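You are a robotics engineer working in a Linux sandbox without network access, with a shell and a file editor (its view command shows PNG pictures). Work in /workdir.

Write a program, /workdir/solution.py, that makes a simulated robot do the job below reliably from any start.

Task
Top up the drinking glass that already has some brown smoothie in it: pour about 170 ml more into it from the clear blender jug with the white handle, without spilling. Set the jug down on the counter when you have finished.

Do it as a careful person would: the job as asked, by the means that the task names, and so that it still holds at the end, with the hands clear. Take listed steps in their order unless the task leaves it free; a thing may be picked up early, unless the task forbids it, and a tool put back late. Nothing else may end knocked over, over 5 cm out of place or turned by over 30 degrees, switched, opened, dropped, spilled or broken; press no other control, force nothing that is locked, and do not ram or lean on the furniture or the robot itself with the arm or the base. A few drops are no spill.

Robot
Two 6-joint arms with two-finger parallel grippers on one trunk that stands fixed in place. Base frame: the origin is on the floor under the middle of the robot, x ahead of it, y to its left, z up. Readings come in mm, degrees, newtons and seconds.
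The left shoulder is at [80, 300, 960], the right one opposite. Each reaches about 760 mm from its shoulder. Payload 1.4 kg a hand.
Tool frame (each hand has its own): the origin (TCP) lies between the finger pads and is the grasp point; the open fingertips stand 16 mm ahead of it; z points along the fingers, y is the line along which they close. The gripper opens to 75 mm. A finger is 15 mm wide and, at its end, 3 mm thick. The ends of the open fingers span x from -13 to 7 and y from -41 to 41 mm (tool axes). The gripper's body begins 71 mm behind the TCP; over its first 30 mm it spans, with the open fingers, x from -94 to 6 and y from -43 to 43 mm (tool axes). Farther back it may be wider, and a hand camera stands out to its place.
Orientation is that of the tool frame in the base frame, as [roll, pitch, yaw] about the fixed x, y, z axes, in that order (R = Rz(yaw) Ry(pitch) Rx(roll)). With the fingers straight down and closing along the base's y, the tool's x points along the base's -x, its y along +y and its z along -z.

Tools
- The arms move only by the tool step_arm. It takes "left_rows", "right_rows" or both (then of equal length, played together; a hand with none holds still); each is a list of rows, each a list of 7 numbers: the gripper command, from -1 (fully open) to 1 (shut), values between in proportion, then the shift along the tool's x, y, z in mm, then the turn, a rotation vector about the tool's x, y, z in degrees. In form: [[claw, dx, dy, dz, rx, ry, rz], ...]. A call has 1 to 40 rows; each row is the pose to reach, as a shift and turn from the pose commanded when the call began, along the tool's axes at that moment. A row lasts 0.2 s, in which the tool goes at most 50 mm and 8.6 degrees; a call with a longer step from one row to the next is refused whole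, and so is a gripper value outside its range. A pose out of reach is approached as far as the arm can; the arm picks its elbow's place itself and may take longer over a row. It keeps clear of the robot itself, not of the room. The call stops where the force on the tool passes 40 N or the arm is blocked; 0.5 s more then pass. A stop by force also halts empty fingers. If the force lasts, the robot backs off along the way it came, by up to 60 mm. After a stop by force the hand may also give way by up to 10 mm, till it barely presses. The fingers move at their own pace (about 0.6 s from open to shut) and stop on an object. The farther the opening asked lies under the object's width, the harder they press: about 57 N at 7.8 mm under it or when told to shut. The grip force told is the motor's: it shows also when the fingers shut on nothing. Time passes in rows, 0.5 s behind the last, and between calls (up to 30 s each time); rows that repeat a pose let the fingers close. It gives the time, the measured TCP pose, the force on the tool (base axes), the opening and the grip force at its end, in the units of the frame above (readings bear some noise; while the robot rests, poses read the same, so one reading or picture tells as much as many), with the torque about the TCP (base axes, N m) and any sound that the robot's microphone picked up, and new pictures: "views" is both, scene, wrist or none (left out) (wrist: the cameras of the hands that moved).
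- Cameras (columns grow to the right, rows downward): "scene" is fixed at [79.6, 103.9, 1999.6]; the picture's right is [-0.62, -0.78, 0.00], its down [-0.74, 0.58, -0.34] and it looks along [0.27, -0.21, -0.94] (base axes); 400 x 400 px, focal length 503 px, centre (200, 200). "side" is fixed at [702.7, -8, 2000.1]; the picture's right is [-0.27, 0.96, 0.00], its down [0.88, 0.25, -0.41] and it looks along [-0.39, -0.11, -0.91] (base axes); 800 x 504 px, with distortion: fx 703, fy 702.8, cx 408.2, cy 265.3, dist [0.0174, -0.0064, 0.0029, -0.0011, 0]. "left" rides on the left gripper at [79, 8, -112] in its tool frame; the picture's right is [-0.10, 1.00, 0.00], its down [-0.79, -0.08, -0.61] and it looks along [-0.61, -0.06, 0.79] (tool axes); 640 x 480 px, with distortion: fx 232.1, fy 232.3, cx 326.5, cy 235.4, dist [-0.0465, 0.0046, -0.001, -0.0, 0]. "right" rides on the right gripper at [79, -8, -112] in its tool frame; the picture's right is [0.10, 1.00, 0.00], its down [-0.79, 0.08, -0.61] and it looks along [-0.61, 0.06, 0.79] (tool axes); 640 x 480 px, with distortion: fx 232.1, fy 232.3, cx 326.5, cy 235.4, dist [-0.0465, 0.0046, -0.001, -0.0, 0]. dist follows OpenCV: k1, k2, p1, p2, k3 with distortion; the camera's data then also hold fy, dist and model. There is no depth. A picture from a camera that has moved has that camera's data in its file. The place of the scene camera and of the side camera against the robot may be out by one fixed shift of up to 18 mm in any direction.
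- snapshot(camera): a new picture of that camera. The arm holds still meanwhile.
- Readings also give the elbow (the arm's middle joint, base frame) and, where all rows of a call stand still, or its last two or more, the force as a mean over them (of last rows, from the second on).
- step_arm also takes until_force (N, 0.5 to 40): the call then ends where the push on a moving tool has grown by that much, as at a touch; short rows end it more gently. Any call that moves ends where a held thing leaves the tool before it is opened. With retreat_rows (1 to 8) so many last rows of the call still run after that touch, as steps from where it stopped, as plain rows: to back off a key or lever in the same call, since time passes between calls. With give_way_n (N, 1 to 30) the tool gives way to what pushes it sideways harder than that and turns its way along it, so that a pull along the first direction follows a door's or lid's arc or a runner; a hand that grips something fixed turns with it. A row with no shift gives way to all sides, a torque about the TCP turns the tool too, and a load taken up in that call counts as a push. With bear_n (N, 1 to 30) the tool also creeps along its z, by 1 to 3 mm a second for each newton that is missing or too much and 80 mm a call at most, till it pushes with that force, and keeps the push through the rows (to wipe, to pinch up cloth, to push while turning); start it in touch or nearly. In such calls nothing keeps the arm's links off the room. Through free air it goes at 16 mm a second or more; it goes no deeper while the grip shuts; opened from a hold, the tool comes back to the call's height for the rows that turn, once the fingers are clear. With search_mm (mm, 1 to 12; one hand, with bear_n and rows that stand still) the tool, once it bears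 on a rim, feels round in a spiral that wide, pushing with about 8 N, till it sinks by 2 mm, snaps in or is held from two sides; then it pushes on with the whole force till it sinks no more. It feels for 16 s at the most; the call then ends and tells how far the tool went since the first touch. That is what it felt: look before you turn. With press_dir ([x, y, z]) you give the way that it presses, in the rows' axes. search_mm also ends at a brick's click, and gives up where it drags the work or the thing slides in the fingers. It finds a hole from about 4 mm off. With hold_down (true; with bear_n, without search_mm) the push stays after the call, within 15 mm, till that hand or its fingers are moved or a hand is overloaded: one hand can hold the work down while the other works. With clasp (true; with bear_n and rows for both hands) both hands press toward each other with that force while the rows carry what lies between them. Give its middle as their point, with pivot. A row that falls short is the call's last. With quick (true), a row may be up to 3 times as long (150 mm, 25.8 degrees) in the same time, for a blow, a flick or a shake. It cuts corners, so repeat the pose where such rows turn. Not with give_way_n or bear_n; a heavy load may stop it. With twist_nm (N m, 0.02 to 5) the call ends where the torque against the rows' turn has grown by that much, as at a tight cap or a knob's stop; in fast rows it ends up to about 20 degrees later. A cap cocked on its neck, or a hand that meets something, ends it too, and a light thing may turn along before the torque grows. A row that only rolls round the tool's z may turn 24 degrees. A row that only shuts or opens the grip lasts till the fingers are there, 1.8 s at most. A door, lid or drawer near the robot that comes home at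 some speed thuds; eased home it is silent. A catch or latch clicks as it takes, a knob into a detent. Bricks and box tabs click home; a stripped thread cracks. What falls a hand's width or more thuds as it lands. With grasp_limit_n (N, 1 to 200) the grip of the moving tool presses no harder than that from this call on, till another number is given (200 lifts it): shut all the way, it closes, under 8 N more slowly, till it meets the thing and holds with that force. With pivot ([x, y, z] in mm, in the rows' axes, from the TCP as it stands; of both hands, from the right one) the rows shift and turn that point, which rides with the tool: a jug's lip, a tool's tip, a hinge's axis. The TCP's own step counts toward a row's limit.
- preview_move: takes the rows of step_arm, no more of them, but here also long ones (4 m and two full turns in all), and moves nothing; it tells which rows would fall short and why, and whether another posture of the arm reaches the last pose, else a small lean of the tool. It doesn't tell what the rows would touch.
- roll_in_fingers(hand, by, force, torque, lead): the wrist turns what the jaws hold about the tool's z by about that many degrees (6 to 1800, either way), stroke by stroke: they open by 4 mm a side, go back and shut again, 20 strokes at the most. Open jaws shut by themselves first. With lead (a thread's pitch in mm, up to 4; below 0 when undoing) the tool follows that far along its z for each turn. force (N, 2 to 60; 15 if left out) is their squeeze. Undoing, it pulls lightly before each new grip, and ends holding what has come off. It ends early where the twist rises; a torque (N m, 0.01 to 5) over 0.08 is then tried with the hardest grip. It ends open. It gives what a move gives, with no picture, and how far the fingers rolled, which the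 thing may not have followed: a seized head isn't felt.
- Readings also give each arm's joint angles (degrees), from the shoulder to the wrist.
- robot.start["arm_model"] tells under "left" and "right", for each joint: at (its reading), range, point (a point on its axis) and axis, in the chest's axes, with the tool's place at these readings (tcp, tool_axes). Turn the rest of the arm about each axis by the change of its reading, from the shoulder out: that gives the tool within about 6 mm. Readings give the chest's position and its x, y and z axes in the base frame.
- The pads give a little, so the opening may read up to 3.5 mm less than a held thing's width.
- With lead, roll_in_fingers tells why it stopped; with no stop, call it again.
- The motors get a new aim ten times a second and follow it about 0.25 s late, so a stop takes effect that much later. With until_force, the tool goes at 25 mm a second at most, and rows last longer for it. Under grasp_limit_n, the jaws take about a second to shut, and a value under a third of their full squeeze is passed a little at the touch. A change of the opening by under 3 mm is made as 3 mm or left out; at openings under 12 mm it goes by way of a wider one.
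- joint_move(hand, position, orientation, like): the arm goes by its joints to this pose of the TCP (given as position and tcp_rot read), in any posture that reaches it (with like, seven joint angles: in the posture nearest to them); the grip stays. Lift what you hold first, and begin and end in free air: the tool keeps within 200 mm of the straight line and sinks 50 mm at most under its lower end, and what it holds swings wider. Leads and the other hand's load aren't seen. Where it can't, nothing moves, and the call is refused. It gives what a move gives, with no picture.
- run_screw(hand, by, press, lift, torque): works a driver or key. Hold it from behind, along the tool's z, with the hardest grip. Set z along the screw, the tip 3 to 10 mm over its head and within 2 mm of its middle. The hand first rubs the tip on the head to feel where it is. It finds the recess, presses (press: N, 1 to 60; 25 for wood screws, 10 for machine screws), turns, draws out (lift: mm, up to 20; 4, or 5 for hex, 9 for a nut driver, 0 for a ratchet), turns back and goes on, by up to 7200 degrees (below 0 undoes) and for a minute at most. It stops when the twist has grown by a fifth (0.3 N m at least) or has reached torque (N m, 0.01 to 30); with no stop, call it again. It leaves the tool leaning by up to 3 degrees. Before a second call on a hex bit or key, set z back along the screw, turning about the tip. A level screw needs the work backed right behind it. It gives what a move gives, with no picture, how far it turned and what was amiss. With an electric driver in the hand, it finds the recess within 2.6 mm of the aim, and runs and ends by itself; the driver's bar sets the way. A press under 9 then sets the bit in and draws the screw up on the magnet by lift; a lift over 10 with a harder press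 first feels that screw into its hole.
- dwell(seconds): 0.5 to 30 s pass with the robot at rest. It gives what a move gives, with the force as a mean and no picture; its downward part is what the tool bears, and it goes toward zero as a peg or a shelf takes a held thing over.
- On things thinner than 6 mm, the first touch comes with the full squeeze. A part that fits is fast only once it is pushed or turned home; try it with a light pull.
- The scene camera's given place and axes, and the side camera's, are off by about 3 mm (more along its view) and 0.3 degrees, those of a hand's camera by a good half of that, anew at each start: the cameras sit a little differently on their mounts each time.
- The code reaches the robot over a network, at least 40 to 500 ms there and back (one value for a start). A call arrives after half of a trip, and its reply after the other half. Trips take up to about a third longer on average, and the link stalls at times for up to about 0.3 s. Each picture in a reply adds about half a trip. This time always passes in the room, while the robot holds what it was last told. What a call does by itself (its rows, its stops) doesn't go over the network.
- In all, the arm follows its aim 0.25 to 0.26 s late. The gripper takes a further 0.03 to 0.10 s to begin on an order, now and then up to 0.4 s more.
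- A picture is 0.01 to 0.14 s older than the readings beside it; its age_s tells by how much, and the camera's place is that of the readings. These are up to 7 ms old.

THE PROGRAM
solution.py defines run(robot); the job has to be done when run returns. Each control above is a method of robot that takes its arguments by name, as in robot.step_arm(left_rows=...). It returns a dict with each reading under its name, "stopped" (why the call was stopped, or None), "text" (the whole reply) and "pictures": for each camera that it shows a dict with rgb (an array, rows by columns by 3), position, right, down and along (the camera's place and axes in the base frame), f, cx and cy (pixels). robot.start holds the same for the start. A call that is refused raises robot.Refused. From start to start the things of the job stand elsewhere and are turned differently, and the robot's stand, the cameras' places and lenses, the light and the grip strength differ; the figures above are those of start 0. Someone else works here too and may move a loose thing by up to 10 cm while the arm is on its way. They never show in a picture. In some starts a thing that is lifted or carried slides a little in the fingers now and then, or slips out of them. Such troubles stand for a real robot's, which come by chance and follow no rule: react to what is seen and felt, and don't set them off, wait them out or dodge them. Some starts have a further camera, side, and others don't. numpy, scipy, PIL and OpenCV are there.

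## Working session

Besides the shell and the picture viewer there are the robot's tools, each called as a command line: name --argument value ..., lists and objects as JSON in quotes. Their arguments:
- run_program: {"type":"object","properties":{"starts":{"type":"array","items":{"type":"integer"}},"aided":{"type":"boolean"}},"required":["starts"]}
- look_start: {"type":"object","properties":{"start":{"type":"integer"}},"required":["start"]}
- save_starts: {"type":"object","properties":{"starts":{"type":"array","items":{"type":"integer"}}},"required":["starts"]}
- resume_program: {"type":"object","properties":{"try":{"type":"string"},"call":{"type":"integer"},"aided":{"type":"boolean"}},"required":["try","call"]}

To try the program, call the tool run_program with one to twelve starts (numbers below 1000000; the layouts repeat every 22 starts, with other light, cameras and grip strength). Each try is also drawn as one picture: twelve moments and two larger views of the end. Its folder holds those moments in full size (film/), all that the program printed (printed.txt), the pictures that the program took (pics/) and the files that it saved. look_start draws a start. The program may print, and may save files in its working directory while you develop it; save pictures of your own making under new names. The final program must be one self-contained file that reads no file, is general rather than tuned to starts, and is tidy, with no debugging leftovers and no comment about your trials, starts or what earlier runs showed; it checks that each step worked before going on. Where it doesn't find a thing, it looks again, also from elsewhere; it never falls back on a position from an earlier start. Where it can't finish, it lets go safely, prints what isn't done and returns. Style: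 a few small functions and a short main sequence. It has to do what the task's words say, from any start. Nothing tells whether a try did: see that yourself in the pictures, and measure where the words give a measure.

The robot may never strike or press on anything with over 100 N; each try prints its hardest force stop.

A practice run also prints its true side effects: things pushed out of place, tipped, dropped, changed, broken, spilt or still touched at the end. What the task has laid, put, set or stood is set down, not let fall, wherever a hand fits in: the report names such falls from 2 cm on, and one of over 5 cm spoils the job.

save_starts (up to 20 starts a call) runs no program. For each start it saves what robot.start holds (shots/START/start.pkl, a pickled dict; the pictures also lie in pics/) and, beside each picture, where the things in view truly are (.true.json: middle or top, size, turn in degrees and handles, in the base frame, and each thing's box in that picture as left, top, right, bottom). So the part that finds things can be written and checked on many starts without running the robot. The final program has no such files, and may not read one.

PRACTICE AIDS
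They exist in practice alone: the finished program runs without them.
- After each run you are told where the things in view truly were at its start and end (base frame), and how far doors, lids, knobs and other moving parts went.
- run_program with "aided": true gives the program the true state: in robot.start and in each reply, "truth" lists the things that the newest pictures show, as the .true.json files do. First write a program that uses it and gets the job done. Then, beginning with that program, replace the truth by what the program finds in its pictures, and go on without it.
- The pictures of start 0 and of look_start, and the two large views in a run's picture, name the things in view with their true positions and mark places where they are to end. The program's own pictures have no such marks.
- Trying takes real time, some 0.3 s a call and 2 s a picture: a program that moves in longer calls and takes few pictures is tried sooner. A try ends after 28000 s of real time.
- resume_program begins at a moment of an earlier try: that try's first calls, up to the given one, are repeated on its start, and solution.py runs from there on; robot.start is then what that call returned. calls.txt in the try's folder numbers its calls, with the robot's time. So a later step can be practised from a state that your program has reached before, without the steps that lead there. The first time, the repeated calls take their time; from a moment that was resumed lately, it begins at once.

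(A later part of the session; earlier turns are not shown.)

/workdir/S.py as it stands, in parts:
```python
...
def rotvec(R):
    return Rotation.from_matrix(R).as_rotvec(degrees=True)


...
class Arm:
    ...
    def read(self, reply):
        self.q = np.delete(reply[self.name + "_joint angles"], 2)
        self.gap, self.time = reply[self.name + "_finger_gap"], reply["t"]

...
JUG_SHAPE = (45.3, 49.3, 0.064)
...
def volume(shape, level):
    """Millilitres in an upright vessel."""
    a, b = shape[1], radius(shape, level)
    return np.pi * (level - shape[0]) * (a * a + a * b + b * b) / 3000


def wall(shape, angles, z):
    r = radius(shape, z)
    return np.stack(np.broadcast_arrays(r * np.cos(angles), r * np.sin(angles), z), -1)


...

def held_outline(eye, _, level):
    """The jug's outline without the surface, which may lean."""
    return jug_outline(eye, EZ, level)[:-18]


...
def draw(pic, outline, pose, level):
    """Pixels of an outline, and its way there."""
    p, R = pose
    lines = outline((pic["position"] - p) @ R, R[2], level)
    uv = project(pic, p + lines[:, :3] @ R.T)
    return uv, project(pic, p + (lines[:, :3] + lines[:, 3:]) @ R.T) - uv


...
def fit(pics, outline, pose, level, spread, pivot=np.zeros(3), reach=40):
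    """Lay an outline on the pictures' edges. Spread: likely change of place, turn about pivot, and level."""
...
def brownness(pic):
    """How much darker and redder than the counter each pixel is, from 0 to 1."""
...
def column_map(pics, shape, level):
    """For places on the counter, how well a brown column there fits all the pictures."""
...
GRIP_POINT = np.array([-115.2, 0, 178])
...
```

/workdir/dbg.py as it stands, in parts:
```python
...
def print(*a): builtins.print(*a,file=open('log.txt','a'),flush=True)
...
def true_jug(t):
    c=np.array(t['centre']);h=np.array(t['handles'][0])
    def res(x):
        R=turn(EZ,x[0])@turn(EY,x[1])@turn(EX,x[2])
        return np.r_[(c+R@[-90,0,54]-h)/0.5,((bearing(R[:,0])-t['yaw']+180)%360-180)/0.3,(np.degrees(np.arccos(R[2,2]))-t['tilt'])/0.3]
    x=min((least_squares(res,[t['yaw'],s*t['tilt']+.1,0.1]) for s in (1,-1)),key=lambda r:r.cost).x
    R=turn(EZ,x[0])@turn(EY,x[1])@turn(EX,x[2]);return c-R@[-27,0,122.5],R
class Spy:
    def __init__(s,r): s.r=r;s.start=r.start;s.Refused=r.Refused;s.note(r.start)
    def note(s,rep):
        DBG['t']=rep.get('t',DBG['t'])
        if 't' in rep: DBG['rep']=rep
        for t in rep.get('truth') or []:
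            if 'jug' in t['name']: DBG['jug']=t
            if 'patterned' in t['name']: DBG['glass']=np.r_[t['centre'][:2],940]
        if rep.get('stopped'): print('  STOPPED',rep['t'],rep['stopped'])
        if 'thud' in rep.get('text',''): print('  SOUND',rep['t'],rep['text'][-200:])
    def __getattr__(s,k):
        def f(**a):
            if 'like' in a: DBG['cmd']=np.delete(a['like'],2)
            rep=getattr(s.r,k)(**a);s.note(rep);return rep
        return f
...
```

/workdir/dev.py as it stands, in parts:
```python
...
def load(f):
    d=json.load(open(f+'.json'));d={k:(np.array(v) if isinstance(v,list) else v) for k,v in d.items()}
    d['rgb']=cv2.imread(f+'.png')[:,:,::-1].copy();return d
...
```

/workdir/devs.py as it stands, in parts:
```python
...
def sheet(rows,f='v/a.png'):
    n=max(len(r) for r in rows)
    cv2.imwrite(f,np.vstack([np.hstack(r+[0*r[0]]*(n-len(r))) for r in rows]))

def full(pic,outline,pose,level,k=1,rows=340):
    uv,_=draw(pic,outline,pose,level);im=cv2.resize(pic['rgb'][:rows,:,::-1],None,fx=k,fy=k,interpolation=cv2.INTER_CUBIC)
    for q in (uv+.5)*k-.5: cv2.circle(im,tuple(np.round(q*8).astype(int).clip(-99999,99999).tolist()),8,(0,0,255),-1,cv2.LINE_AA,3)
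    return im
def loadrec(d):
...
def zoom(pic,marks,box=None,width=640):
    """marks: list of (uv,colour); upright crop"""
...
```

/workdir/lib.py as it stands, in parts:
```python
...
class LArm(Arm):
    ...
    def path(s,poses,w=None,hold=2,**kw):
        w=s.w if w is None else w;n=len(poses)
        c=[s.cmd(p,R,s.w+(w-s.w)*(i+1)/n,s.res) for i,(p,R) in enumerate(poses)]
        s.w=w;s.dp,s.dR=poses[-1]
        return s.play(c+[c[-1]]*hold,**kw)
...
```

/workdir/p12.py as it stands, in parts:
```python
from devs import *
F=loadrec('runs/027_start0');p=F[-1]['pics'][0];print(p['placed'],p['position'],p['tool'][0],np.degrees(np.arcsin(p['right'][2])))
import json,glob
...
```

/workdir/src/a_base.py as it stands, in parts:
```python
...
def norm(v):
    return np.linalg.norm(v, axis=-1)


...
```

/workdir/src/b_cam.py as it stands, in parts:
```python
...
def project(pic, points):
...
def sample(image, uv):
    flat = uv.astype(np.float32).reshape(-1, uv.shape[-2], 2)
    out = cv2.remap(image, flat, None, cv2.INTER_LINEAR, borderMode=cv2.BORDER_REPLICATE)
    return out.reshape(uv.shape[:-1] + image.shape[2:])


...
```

View /workdir/v/a.png

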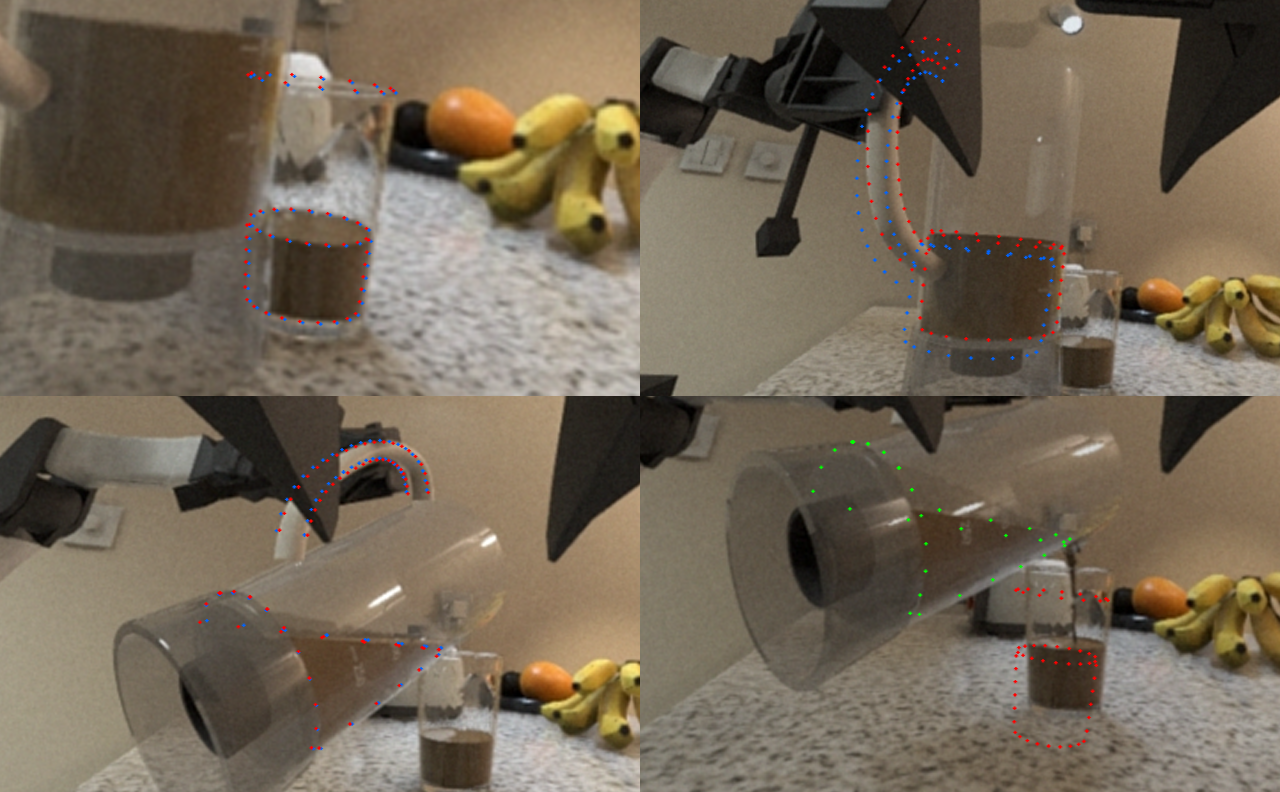

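```bash
cd /workdir && python3 - <<'E'
import json,glob,numpy as np
np.set_printoptions(precision=3,suppress=True)
for s in (4,10):
  for f in sorted(glob.glob(f'runs/032_start{s}/pics/*.json'))[-30:]:
    d=json.load(open(f))
    if 'position' in d and ('right.json' in f or 'left.json' in f): print(f[-15:],np.round(d['position'],1),np.array(d['along']),d.get('age_s'),end=' |\n')
  print()
E
grep -E "^(7[7-9]|8[0-2])\." runs/032_start4/moves.txt | cut -c1-150
```

```text
/061_right.json [ 115.4 -316.6 1151.5] [0.971 0.237 0.027] 0.025 |
s/065_left.json [ 359.9   63.1 1157.9] [ 0.17  -0.985  0.019] 0.031 |
/066_right.json [ 115.4 -316.6 1151.4] [0.971 0.236 0.027] 0.037 |
s/076_left.json [ 377.5  -17.3 1061.6] [ 0.093 -0.8    0.592] 0.033 |
s/079_left.json [ 391.4  -39.2 1064.3] [ 0.042 -0.797  0.602] 0.024 |
s/086_left.json [ 390.2  -85.6 1060.1] [ 0.052 -0.806  0.59 ] 0.049 |
s/094_left.json [ 400.8  -86.9 1102.3] [ 0.034 -0.791  0.611] 0.037 |
s/100_left.json [ 406.4   -9.8 1091.7] [ 0.465 -0.625  0.627] 0.026 |
/105_right.json [ 527.7 -328.  1057.9] [0.321 0.883 0.343] 0.038 |
/107_right.json [ 529.3 -328.5 1055.2] [0.32  0.883 0.344] 0.046 |
/110_right.json [ 529.3 -328.5 1055.3] [0.32  0.883 0.344] 0.028 |
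/114_right.json [ 529.3 -328.5 1055.3] [0.32  0.883 0.344] 0.042 |
/117_right.json [ 529.3 -328.6 1055.4] [0.32  0.883 0.344] 0.034 |
/119_right.json [ 529.2 -328.6 1055.4] [0.32  0.883 0.344] 0.038 |
/122_right.json [ 529.2 -328.6 1055.5] [0.32  0.883 0.344] 0.023 |
/123_right.json [ 529.2 -328.6 1055.5] [0.32  0.883 0.344] 0.033 |
/125_right.json [ 529.2 -328.7 1055.5] [0.32  0.883 0.344] 0.034 |
/127_right.json [ 529.2 -328.7 1055.5] [0.32  0.883 0.344] 0.045 |
/129_right.json [ 529.2 -328.7 1055.6] [0.32  0.883 0.344] 0.046 |
/131_right.json [ 529.2 -328.7 1055.6] [0.32  0.883 0.344] 0.033 |
/134_right.json [ 529.1 -328.7 1055.6] [0.32  0.883 0.344] 0.034 |
/136_right.json [ 529.1 -328.7 1055.7] [0.32  0.883 0.344] 0.045 |
/138_right.json [ 529.1 -328.8 1055.7] [0.32  0.883 0.344] 0.022 |
/147_right.json [ 529.2 -328.8 1055.4] [0.32  0.883 0.344] 0.035 |
s/156_left.json [ 397.2  -86.9 1103.9] [ 0.059 -0.776  0.628] 0.03 |
s/173_left.json [ 116.4  316.4 1153.2] [ 0.97  -0.242  0.035] 0.036 |
/174_right.json [ 118.2 -316.3 1152.7] [0.971 0.236 0.035] 0.035 |

s/040_left.json [ 418.5  -53.3 1098.2] [-0.079 -0.885  0.458] 0.098 |
s/048_left.json [ 288.1  111.2 1094.4] [ 0.236 -0.86   0.452] 0.098 |
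/051_right.json [ 433.8 -264.5 1073.6] [0.094 0.954 0.283] 0.101 |
/054_right.json [ 433.7 -264.5 1073.6] [0.094 0.955 0.283] 0.105 |
/057_right.json [ 433.8 -264.4 1073.6] [0.094 0.955 0.283] 0.092 |
/060_right.json [ 433.8 -264.4 1073.7] [0.093 0.955 0.283] 0.1 |
/064_right.json [ 433.9 -264.3 1073.8] [0.093 0.954 0.283] 0.09 |
/066_right.json [ 433.9 -264.3 1073.8] [0.093 0.954 0.283] 0.108 |
/067_right.json [ 433.9 -264.3 1073.9] [0.093 0.954 0.283] 0.091 |
/069_right.json [ 433.9 -264.2 1073.9] [0.093 0.954 0.283] 0.096 |
/071_right.json [ 433.9 -264.2 1073.9] [0.093 0.954 0.283] 0.112 |
/073_right.json [ 434.  -264.2 1073.9] [0.093 0.954 0.283] 0.094 |
/075_right.json [ 434.  -264.2 1074. ] [0.093 0.954 0.284] 0.109 |
/078_right.json [ 434.  -264.1 1074. ] [0.093 0.954 0.284] 0.115 |
/080_right.json [ 434.  -264.1 1074. ] [0.092 0.954 0.284] 0.12 |
/082_right.json [ 434.  -264.1 1074.1] [0.092 0.954 0.284] 0.092 |
/084_right.json [ 434.1 -264.1 1074.1] [0.092 0.954 0.284] 0.101 |
/086_right.json [ 434.1 -264.  1074.1] [0.092 0.954 0.284] 0.107 |
/088_right.json [ 434.3 -263.6 1073.9] [0.092 0.955 0.284] 0.102 |
/091_right.json [ 434.3 -263.6 1073.9] [0.092 0.955 0.284] 0.108 |
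/093_right.json [ 434.3 -263.6 1073.9] [0.091 0.955 0.284] 0.114 |
/095_right.json [ 434.4 -263.5 1073.9] [0.091 0.955 0.284] 0.119 |
/097_right.json [ 434.4 -263.5 1074. ] [0.091 0.955 0.284] 0.115 |
/099_right.json [ 434.4 -263.5 1074. ] [0.091 0.955 0.284] 0.097 |
/101_right.json [ 434.4 -263.5 1074. ] [0.091 0.955 0.284] 0.092 |
/111_right.json [ 434.5 -263.4 1074.1] [0.091 0.955 0.284] 0.112 |
s/121_left.json [ 414.   -52.8 1096.6] [-0.036 -0.888  0.459] 0.099 |
s/137_left.json [ 119.6  316.5 1154.5] [ 0.972 -0.23   0.044] 0.119 |
/138_right.json [ 117.6 -317.6 1152.3] [0.97  0.242 0.033] 0.096 |

78.2 r goal [ -4 -14  80  66  60 -20] q-goal [ 0.2 -0.2  0.8  0.2  0.4  0.4] err [-1.7  0.2 -5. ] w 0.0 gap 75.1 0.1 
79.4 r goal [ -5  15  58  66  41 -33] q-goal [ 0.1  0.4 -0.6  0.9  0.3  0. ] err [-0.6  0.1 -1.4] w 0.0 gap 75.1 0.0 
80.5 r goal [ -6  44  35  65  21 -46] q-goal [ 0.2  0.8 -0.2  1.1  0.6  0.4] err [-0.3  1.  -8.3] w 0.0 gap 75.1 0.1 
81.8 l goal [ 41  14  90 -14  80   4] q-goal [-0.1 -0.1  1.4 -1.2 -0.4 -0. ] err [-0.4  0.9 -5.8] w 10.3 gap 17.0 57.1 inhand [-11.    2.4   8.6] [ 0.
```

```bash
cd /workdir && python3 - <<'E'
from devs import *
ims=[]
for d,i in (('runs/032_start4',17),('runs/032_start4',23),('runs/032_start21',6),('runs/032_start10',6)):
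    F=loadrec(d);f=F[i];p=f['pics'][0]
    uv=draw(p,column_outline,f['result'][0],170)[0]
    im=zoom(p,[(uv[:1],(0,0,255))],box=(uv.min(0)-10,uv.max(0)+10))
    g=im.astype(np.float32);g=np.clip((g-cv2.GaussianBlur(g,(0,0),12))*4+128,0,255).astype(np.uint8)
    ims.append(g)
sheet([ims[:2],ims[2:]])
E
python3 -c "
import json;d=json.load(open('/workdir/shots/0/pics/000_scene.true.json')) if __import__('os').path.exists('/workdir/shots/0/pics/000_scene.true.json') else None
print([t for t in (d if isinstance(d,list) else d.get('things',d)) if 'jug' in t['name'] or 'patterned' in t['name']])" 2>&1 | cut -c1-600
```

```text
[{'name': 'blender jug', 'centre': [451.0, -132.0, 1063.0], 'size': [205.0, 132.0, 245.0], 'yaw': 111.0, 'tilt': 0, 'foot_top_z': [940.0, 1185.0], 'handles': [[484.0, -216.0, 1117.0]], 'box': [129, 98, 203, 212]}, {'name': 'patterned glass', 'centre': [437.0, 62.0, 997.0], 'size': [84.0, 83.0, 114.0], 'yaw': 128.0, 'tilt': 0, 'foot_top_z': [940.0, 1054.0], 'box': [80, 201, 126, 250]}]
```

View /workdir/v/a.png

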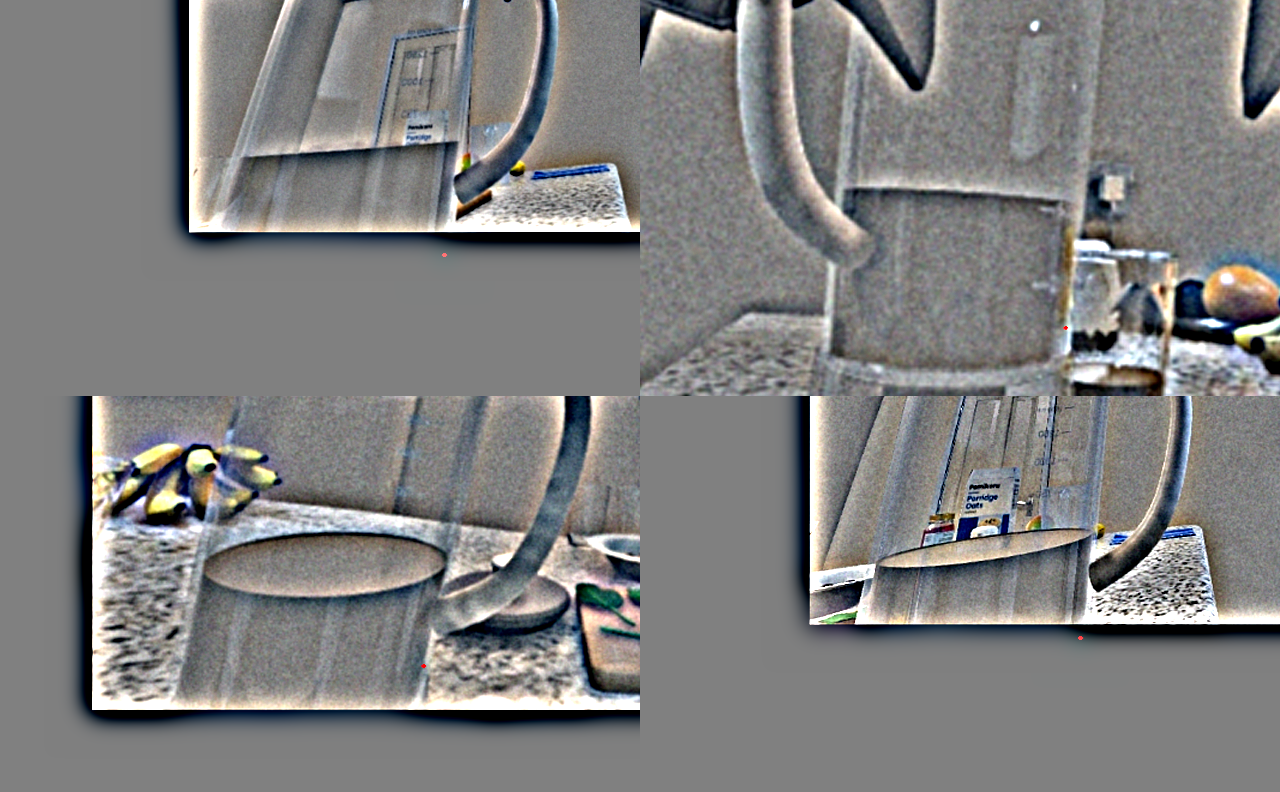

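```bash
cd /workdir && python3 - <<'E'
from devs import *
ims=[]
for d,i in (('runs/032_start4',17),('runs/032_start4',18),('runs/032_start4',23),('runs/032_start10',6),('runs/032_start10',7)):
    F=loadrec(d);f=F[i];p=f['pics'][0];P,R=f['result'][0]
    z=np.arange(235,35,-0.33);a=np.radians(np.linspace(-115,-35,240))
    w=wall((45.3,52.3,0.064),a,z[:,None])
    im=sample(p['rgb'],project(p,P+w@R.T)).astype(np.float32)
    g=np.clip((im-cv2.GaussianBlur(im,(0,0),12))*5+128,0,255).astype(np.uint8)[...,::-1].copy()
    for ml in range(250,1600,250):
        zz=least_squares(lambda x:volume(JUG_SHAPE,x)-ml,100).x[0];r=int((235-zz)/0.33);g[r,:25]=(0,0,255)
    ims.append(g)
sheet([ims])
print([round(least_squares(lambda x:volume(JUG_SHAPE,x)-ml,100).x[0],1) for ml in range(250,1600,250)])
E
```

```text
[np.float64(76.7), np.float64(105.9), np.float64(133.1), np.float64(158.7), np.float64(182.9), np.float64(205.9)]
```

View /workdir/v/a.png

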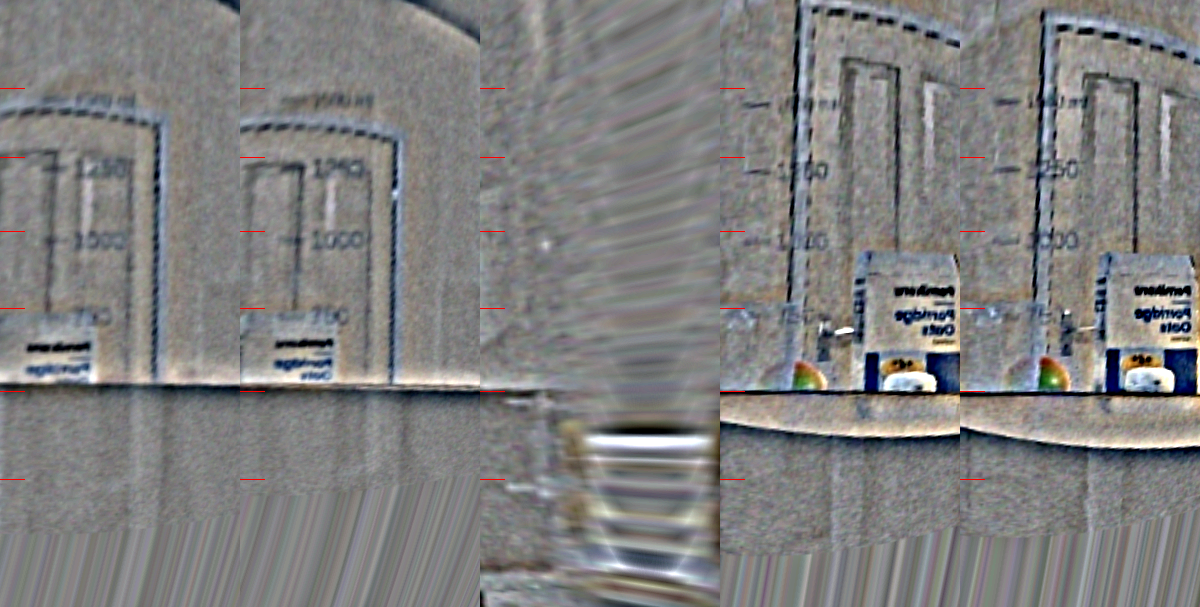

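```bash
cd /workdir && for d in runs/032_start10 runs/030_start10 runs/029_start10; do echo $d; grep -E "level|find" $d/log.txt | cut -c1-100 | sed 's/  */ /g'; done; grep -c . runs/032_start10/moves.txt
```

```text
runs/032_start10
5 find 3 [0.44, 0.53] [ 517. -162.4 3. ] 105.2 [561.4 89. ] 41.8 true yaw 2.0 tilt 0 [489.0, -1
11 find 3 [0.48, 0.53] [ 517. -162.8 2.5] 104.9 [561.3 89.3] 41.8 true yaw 2.0 tilt 0 [489.0, -
46.5 level 41.3 ml -1 tilt 62.4 62.7 63 [ -8.9 2. 136.5]
47.4 level 41.3 ml -1 tilt 63.8 63.3 64 [ -9.9 1.7 143.2]
48.3 level 41.3 ml -1 tilt 65.2 64.3 65 [-12. 1.5 150. ]
49.2 level 41.3 ml -1 tilt 66.6 66.3 67 [-11.8 -0.2 144.8]
50.1 level 43.6 ml 7 tilt 68.0 68.2 69 [-13.8 3.3 143.4]
51.0 level 48.3 ml 24 tilt 68.8 68.6 69 [-10.7 2.3 145.6]
51.9 level 52.6 ml 39 tilt 68.9 69.0 69 [-12.5 3.2 144.6]
52.8 level 55.8 ml 51 tilt 69.1 69.0 69 [-10.7 3.3 145.6]
53.7 level 59.1 ml 63 tilt 69.6 70.2 71 [-11.7 1.7 140.1]
54.6 level 63.8 ml 81 tilt 70.0 69.9 70 [-10.4 2. 142.3]
55.5 level 66.8 ml 93 tilt 70.0 70.0 70 [ -9.7 2.1 142.7]
56.5 level 69.1 ml 102 tilt 70.5 69.9 70 [ -8.7 2.1 145.7]
57.4 level 70.3 ml 107 tilt 71.0 71.0 71 [ -8.9 0.1 144.1]
58.3 level 74.3 ml 123 tilt 71.7 71.6 72 [-10.1 0.7 144.8]
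59.2 level 77.1 ml 134 tilt 71.3 70.9 71 [ -7.5 -1.3 148.7]
60.1 level 80.3 ml 148 tilt 71.1 70.7 71 [ -7.2 1.2 147.5]
66.2 level 79.1 ml 143 tilt 0.0 1.0 3 [-68.3 -29.3 266.7]
87 find 3 [0.44, 0.52] [ 528.8 -160.7 13.8] 89.2 [561.3 89.1] 79.9 true yaw 13.0 tilt 0 [501.0, -
runs/030_start10
runs/029_start10
82grep: runs/030_start10/log.txt: No such file or directory
grep: runs/029_start10/log.txt: No such file or directory
```

```bash
cd /workdir && python3 - <<'E'
import cv2,numpy as np,json
a,b=[cv2.imread(f'runs/032_start4/pics/{n}_right.png')[::-1,::-1] for n in (105,107)]
cv2.imwrite('v/a.png',np.hstack([a[120:],b[120:]]))
for n in (105,107): print(json.load(open(f'runs/032_start4/pics/{n}_right.json')))
E
sed -n 100,110p runs/032_start4/calls.txt
```

```text
{'position': [527.7, -328.0, 1057.9], 'right': [-0.945, 0.3226, 0.0541], 'down': [-0.0628, -0.3414, 0.9378], 'along': [0.321, 0.8828, 0.3429], 'f': 232.1, 'cx': 326.5, 'cy': 235.4, 'fy': 232.3, 'dist': [-0.0465, 0.0046, -0.001, -0.0, 0], 'model': 'radial', 'age_s': 0.038}
{'position': [529.3, -328.5, 1055.2], 'right': [-0.945, 0.3229, 0.0513], 'down': [-0.0657, -0.3411, 0.9377], 'along': [0.3202, 0.8828, 0.3436], 'f': 232.1, 'cx': 326.5, 'cy': 235.4, 'fy': 232.3, 'dist': [-0.0465, 0.0046, -0.001, -0.0, 0], 'model': 'radial', 'age_s': 0.046}
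100 85.9 s joint_move
101 86.0 s snapshot
102 87.0 s joint_move
103 87.9 s joint_move
104 88.1 s snapshot
105 89.0 s joint_move
106 89.2 s snapshot
107 90.1 s joint_move
108 90.2 s snapshot
109 90.5 s snapshot
110 91.3 s joint_move
```

View /workdir/v/a.png

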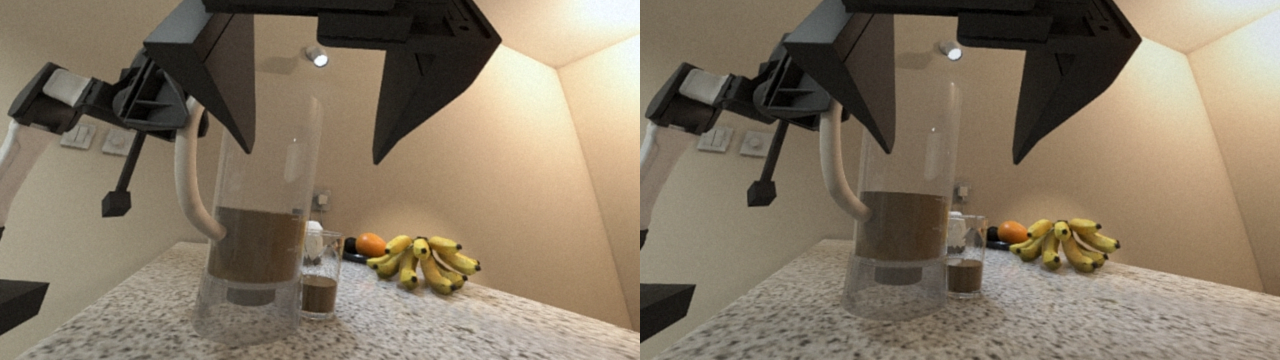

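```bash
cd /workdir && cat runs/032_start0/log.txt | cut -c1-200; python3 - <<'E'
from devs import *
F=loadrec('runs/032_start0');pics=F[0]['pics']
places,sc=column_map(pics,JUG_SHAPE,102)
print(sc.max(),places[np.unravel_index(sc.argmax(),sc.shape)],sc[norm(places[...,:2]-[441,-107])<15].max())
ims=[cv2.resize(p['rgb'][::-1,::-1,::-1] if 'gripper' in p else p['rgb'][...,::-1],(427,320)) for p in pics]
br=[cv2.resize(np.dstack([(brownness(p)*255).astype(np.uint8)]*3)[::(-1 if 'gripper' in p else 1),::(-1 if 'gripper' in p else 1)],(427,320)) for p in pics]
sheet([ims,br])
E
```

```text
5 find 3 [0.22, 0.46] [756.4 323.9  77.7] 90.2 [434.7  71. ] 42.4 true yaw 111.0 tilt 0 [451.0, -132.0, 1063.0] [437.  62. 940.]
<run_path>.GiveUp: no hand can take the jug's handle and pour from here ['run', 'run', 'g', 'next_step'] [0.22, 0.46]
END 4.8
0.5984665370605546 [753. 312. 940.] 0.5761063939844718
```

View /workdir/v/a.png

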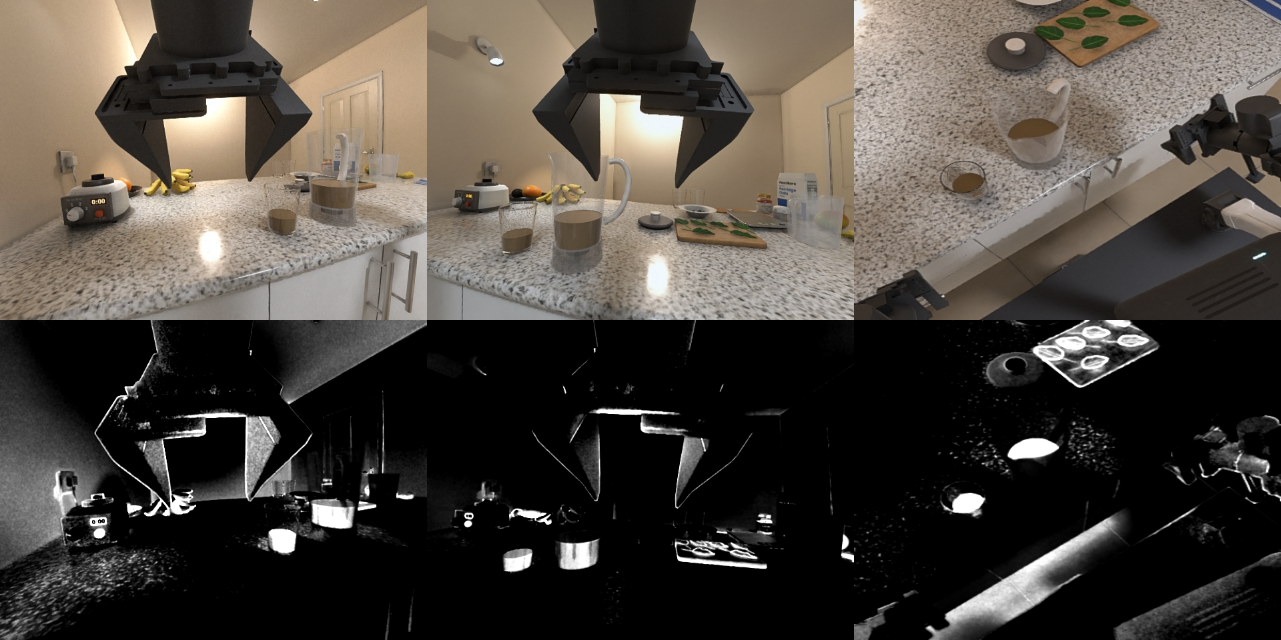

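```bash
cd /workdir && cat > p15.py <<'E'
from devs import *
import S,time
exec(open('dbg.py').read().split('class Spy')[0].split('DBG=')[1].split('\n',1)[1])
for d in ('runs/032_start4','runs/032_start21','runs/032_start10','runs/027_start10','runs/027_start0'):
    F=loadrec(d)
    for f in F:
        if f['outline']=='held_outline':
            T=true_jug(f['jug']);s=''
            for o,sp in ((held_outline,[5,5,5,3,3,3,0]),(jug_outline,[5,5,5,3,3,3,3]),(jug_outline,[4,4,4,5,5,5,1])):
                t=time.process_time();j,l,sc=fit(f['pics'],o,*f['start'],sp,GRIP_POINT);t=time.process_time()-t
                s+=f" | {sc:.2f} {rotvec(T[1].T@j[1])} {j[0]-T[0]}"
            print(d[-7:],round(f['t']),s.replace('  ',' '))
print(t)
E
python3 p15.py
```

```text
_start4 24  | 0.33 [-1.  0.4 1.8] [-13.6 -7.3  6.1] | 0.38 [-1.1 0.9 2.1] [-14.3 -6.9  5.5] | 0.38 [-1.5 0.6 2.1] [-13.9 -7.9  5.9]
_start4 29  | 0.30 [-6.2 -5.7 -3.5] [ -3.3 -43.9 13.4] | 0.24 [-6.2 -4.2 -2.3] [ -6.3 -37.2 13.1] | 0.28 [-5.5 -3.4 3. ] [ -2.5 -26.1 12. ]
_start4 32  | 0.32 [-3.7 -1.8 -2.3] [ -2.6 -24.4 14.2] | 0.28 [-3.3 -2.4 -6.1] [ 0.6 -33.  14.8] | 0.27 [-1.5 -1.5 -4.8] [ -2.2 -26.7 13.7]
_start4 68  | 0.28 [ 0.3 1.7 -1.1] [-16.6 -8.  2.5] | 0.28 [ 1.2 1.4 -7. ] [-14.5 -18.6  3.1] | 0.29 [ 0.7 0.2 -8.5] [-10.6 -22.6  3.3]
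_start4 73  | 0.28 [ 2.  0. -1.7] [-8.5 -0.9 10.3] | 0.29 [ 1.2 0.2 -6.1] [ -8. -12.5 10.9] | 0.30 [ 1.6 -0.2 -6.8] [ -6.9 -12.9 11.1]
_start4 77  | 0.35 [ 1.2 0.6 -1.2] [-14.  -8.6  9. ] | 0.29 [ 1.3 0.1 -1.7] [-12.2 -8.6  9.4] | 0.28 [ 1.1 0.4 -1.4] [-13.1 -8.8  9.1]
_start4 112  | 0.26 [ 1.2 -0.6 -2.9] [-7.8 -8.4 10.8] | 0.21 [ 1.3 -0.5 -3.2] [-8. -9.1 10.8] | 0.23 [ 1.5 -0.7 -4.6] [ -7.2 -10.9 11.4]
start21 23  | 0.36 [-1.3 -0.7 -1.1] [-0.7 -2.9 3.2] | 0.43 [1.3 1. 0.4] [-8. -5.4 0.9] | 0.42 [ 0.8 0.5 -0.5] [-7. -4.9 1.9]
start21 28  | 0.35 [-1.6 -0.8 -0.5] [1.6 1.1 6.2] | 0.42 [-2. -1.1 -0.6] [3.5 1.8 6.2] | 0.41 [-2. -0.7 -0.1] [2.4 0.9 5.8]
start21 32  | 0.32 [ 0.3 -1.3 -1.8] [-6.1 4.  7.1] | 0.37 [-0.5 -3.3 -3.8] [6.5 3.7 5.5] | 0.35 [ 2.5 -0.8 -2. ] [-8.2 5.1 5.5]
start21 71  | 0.36 [-1.6 1.9 3.4] [-5.1 -6.9 0.7] | 0.35 [-1.5 1.7 2.9] [-4. -7.1 0.9] | 0.34 [-0.5 1.3 2.4] [-4. -5.5 1.1]
start10 24  | 0.31 [ 1.3 1.3 -1.5] [-0.5 12.5 3.3] | 0.37 [ 1.1 1.2 -1.2] [-0.1 12.3 3.3] | 0.37 [ 1.6 0.3 -0.4] [ 2.2 14.8 4.2]
start10 30  | 0.30 [ 0.6 1.3 -0.6] [ 2.3 13.9 8.7] | 0.30 [ 0.9 2.4 -4. ] [-1.3 9.1 8.2] | 0.30 [ 1.4 1.5 -5.6] [1.2 7.5 8.7]
start10 35  | 0.31 [ 2.  3.2 -4.5] [-4.2 5.4 4.9] | 0.25 [ 2.  2.2 -0.2] [-3.7 13.1 5.4] | 0.25 [ 2.1 1.8 -0.7] [-2.6 12.9 5.7]
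start10 74  | 0.29 [-5.3 1.5 -1.6] [-0.2 2.1 8.5] | 0.28 [-5.2 1.4 -5.9] [-0.6 -5.9 8.8] | 0.28 [-4.5 0.1 -8.6] [ 2.3 -10.9  9.3]
start10 22  | 0.29 [ 1.5 0.7 -1.8] [ 3.9 17.5 3.4] | 0.35 [ 1.5 0.4 -2. ] [ 4.6 17.3 3.5] | 0.35 [ 1.4 0.3 -2.2] [ 5.1 16.7 3.5]
start10 27  | 0.29 [ 0.4 0.3 -0.9] [ 7.9 19.1 9.4] | 0.28 [ 0.3 0.8 -0.1] [ 6.5 20.5 9.2] | 0.28 [ 3.  2.6 -5.3] [ 1.5 17.1 8.1]
start10 74  | 0.32 [ 1.3 -0.6 0.6] [ 9.5 22.1 9. ] | 0.26 [ 0.6 2.7 -4.5] [ 1.1 12.8 6.3] | 0.26 [ 0.8 1.9 -7.3] [2.9 8.9 6.9]
_start0 23  | 0.40 [0.5 3.9 4.8] [ -6. -13.1 -4.3] | 0.46 [0.1 3. 3.2] [ -4.2 -10.2 -3.7] | 0.45 [0. 2.7 2.7] [-3.2 -8.7 -3.6]
_start0 29  | 0.39 [-0.2 3.9 4.9] [ -5.2 -13.2 -0.9] | 0.40 [-0.3 3.9 4.8] [ -5. -13.2 -0.9] | 0.40 [1.5 1.9 2.5] [-7.8 -9.7 1.4]
0.026945469999999805
```

```bash
cd /workdir && python3 - <<'E'
from devs import *
ims=[]
for d,i in (('runs/032_start4',9),('runs/032_start4',20),('runs/032_start21',9),('runs/032_start10',9)):
    f=loadrec(d)[i];p=f['pics'][0]
    j,l,sc=fit(f['pics'],jug_outline,*f['start'],[5,5,5,3,3,3,3],GRIP_POINT)
    ims.append(full(p,jug_outline,j,l,1,340)[::-1,::-1])
sheet([ims[:2],ims[2:]])
E
```

```text
(no output)
```

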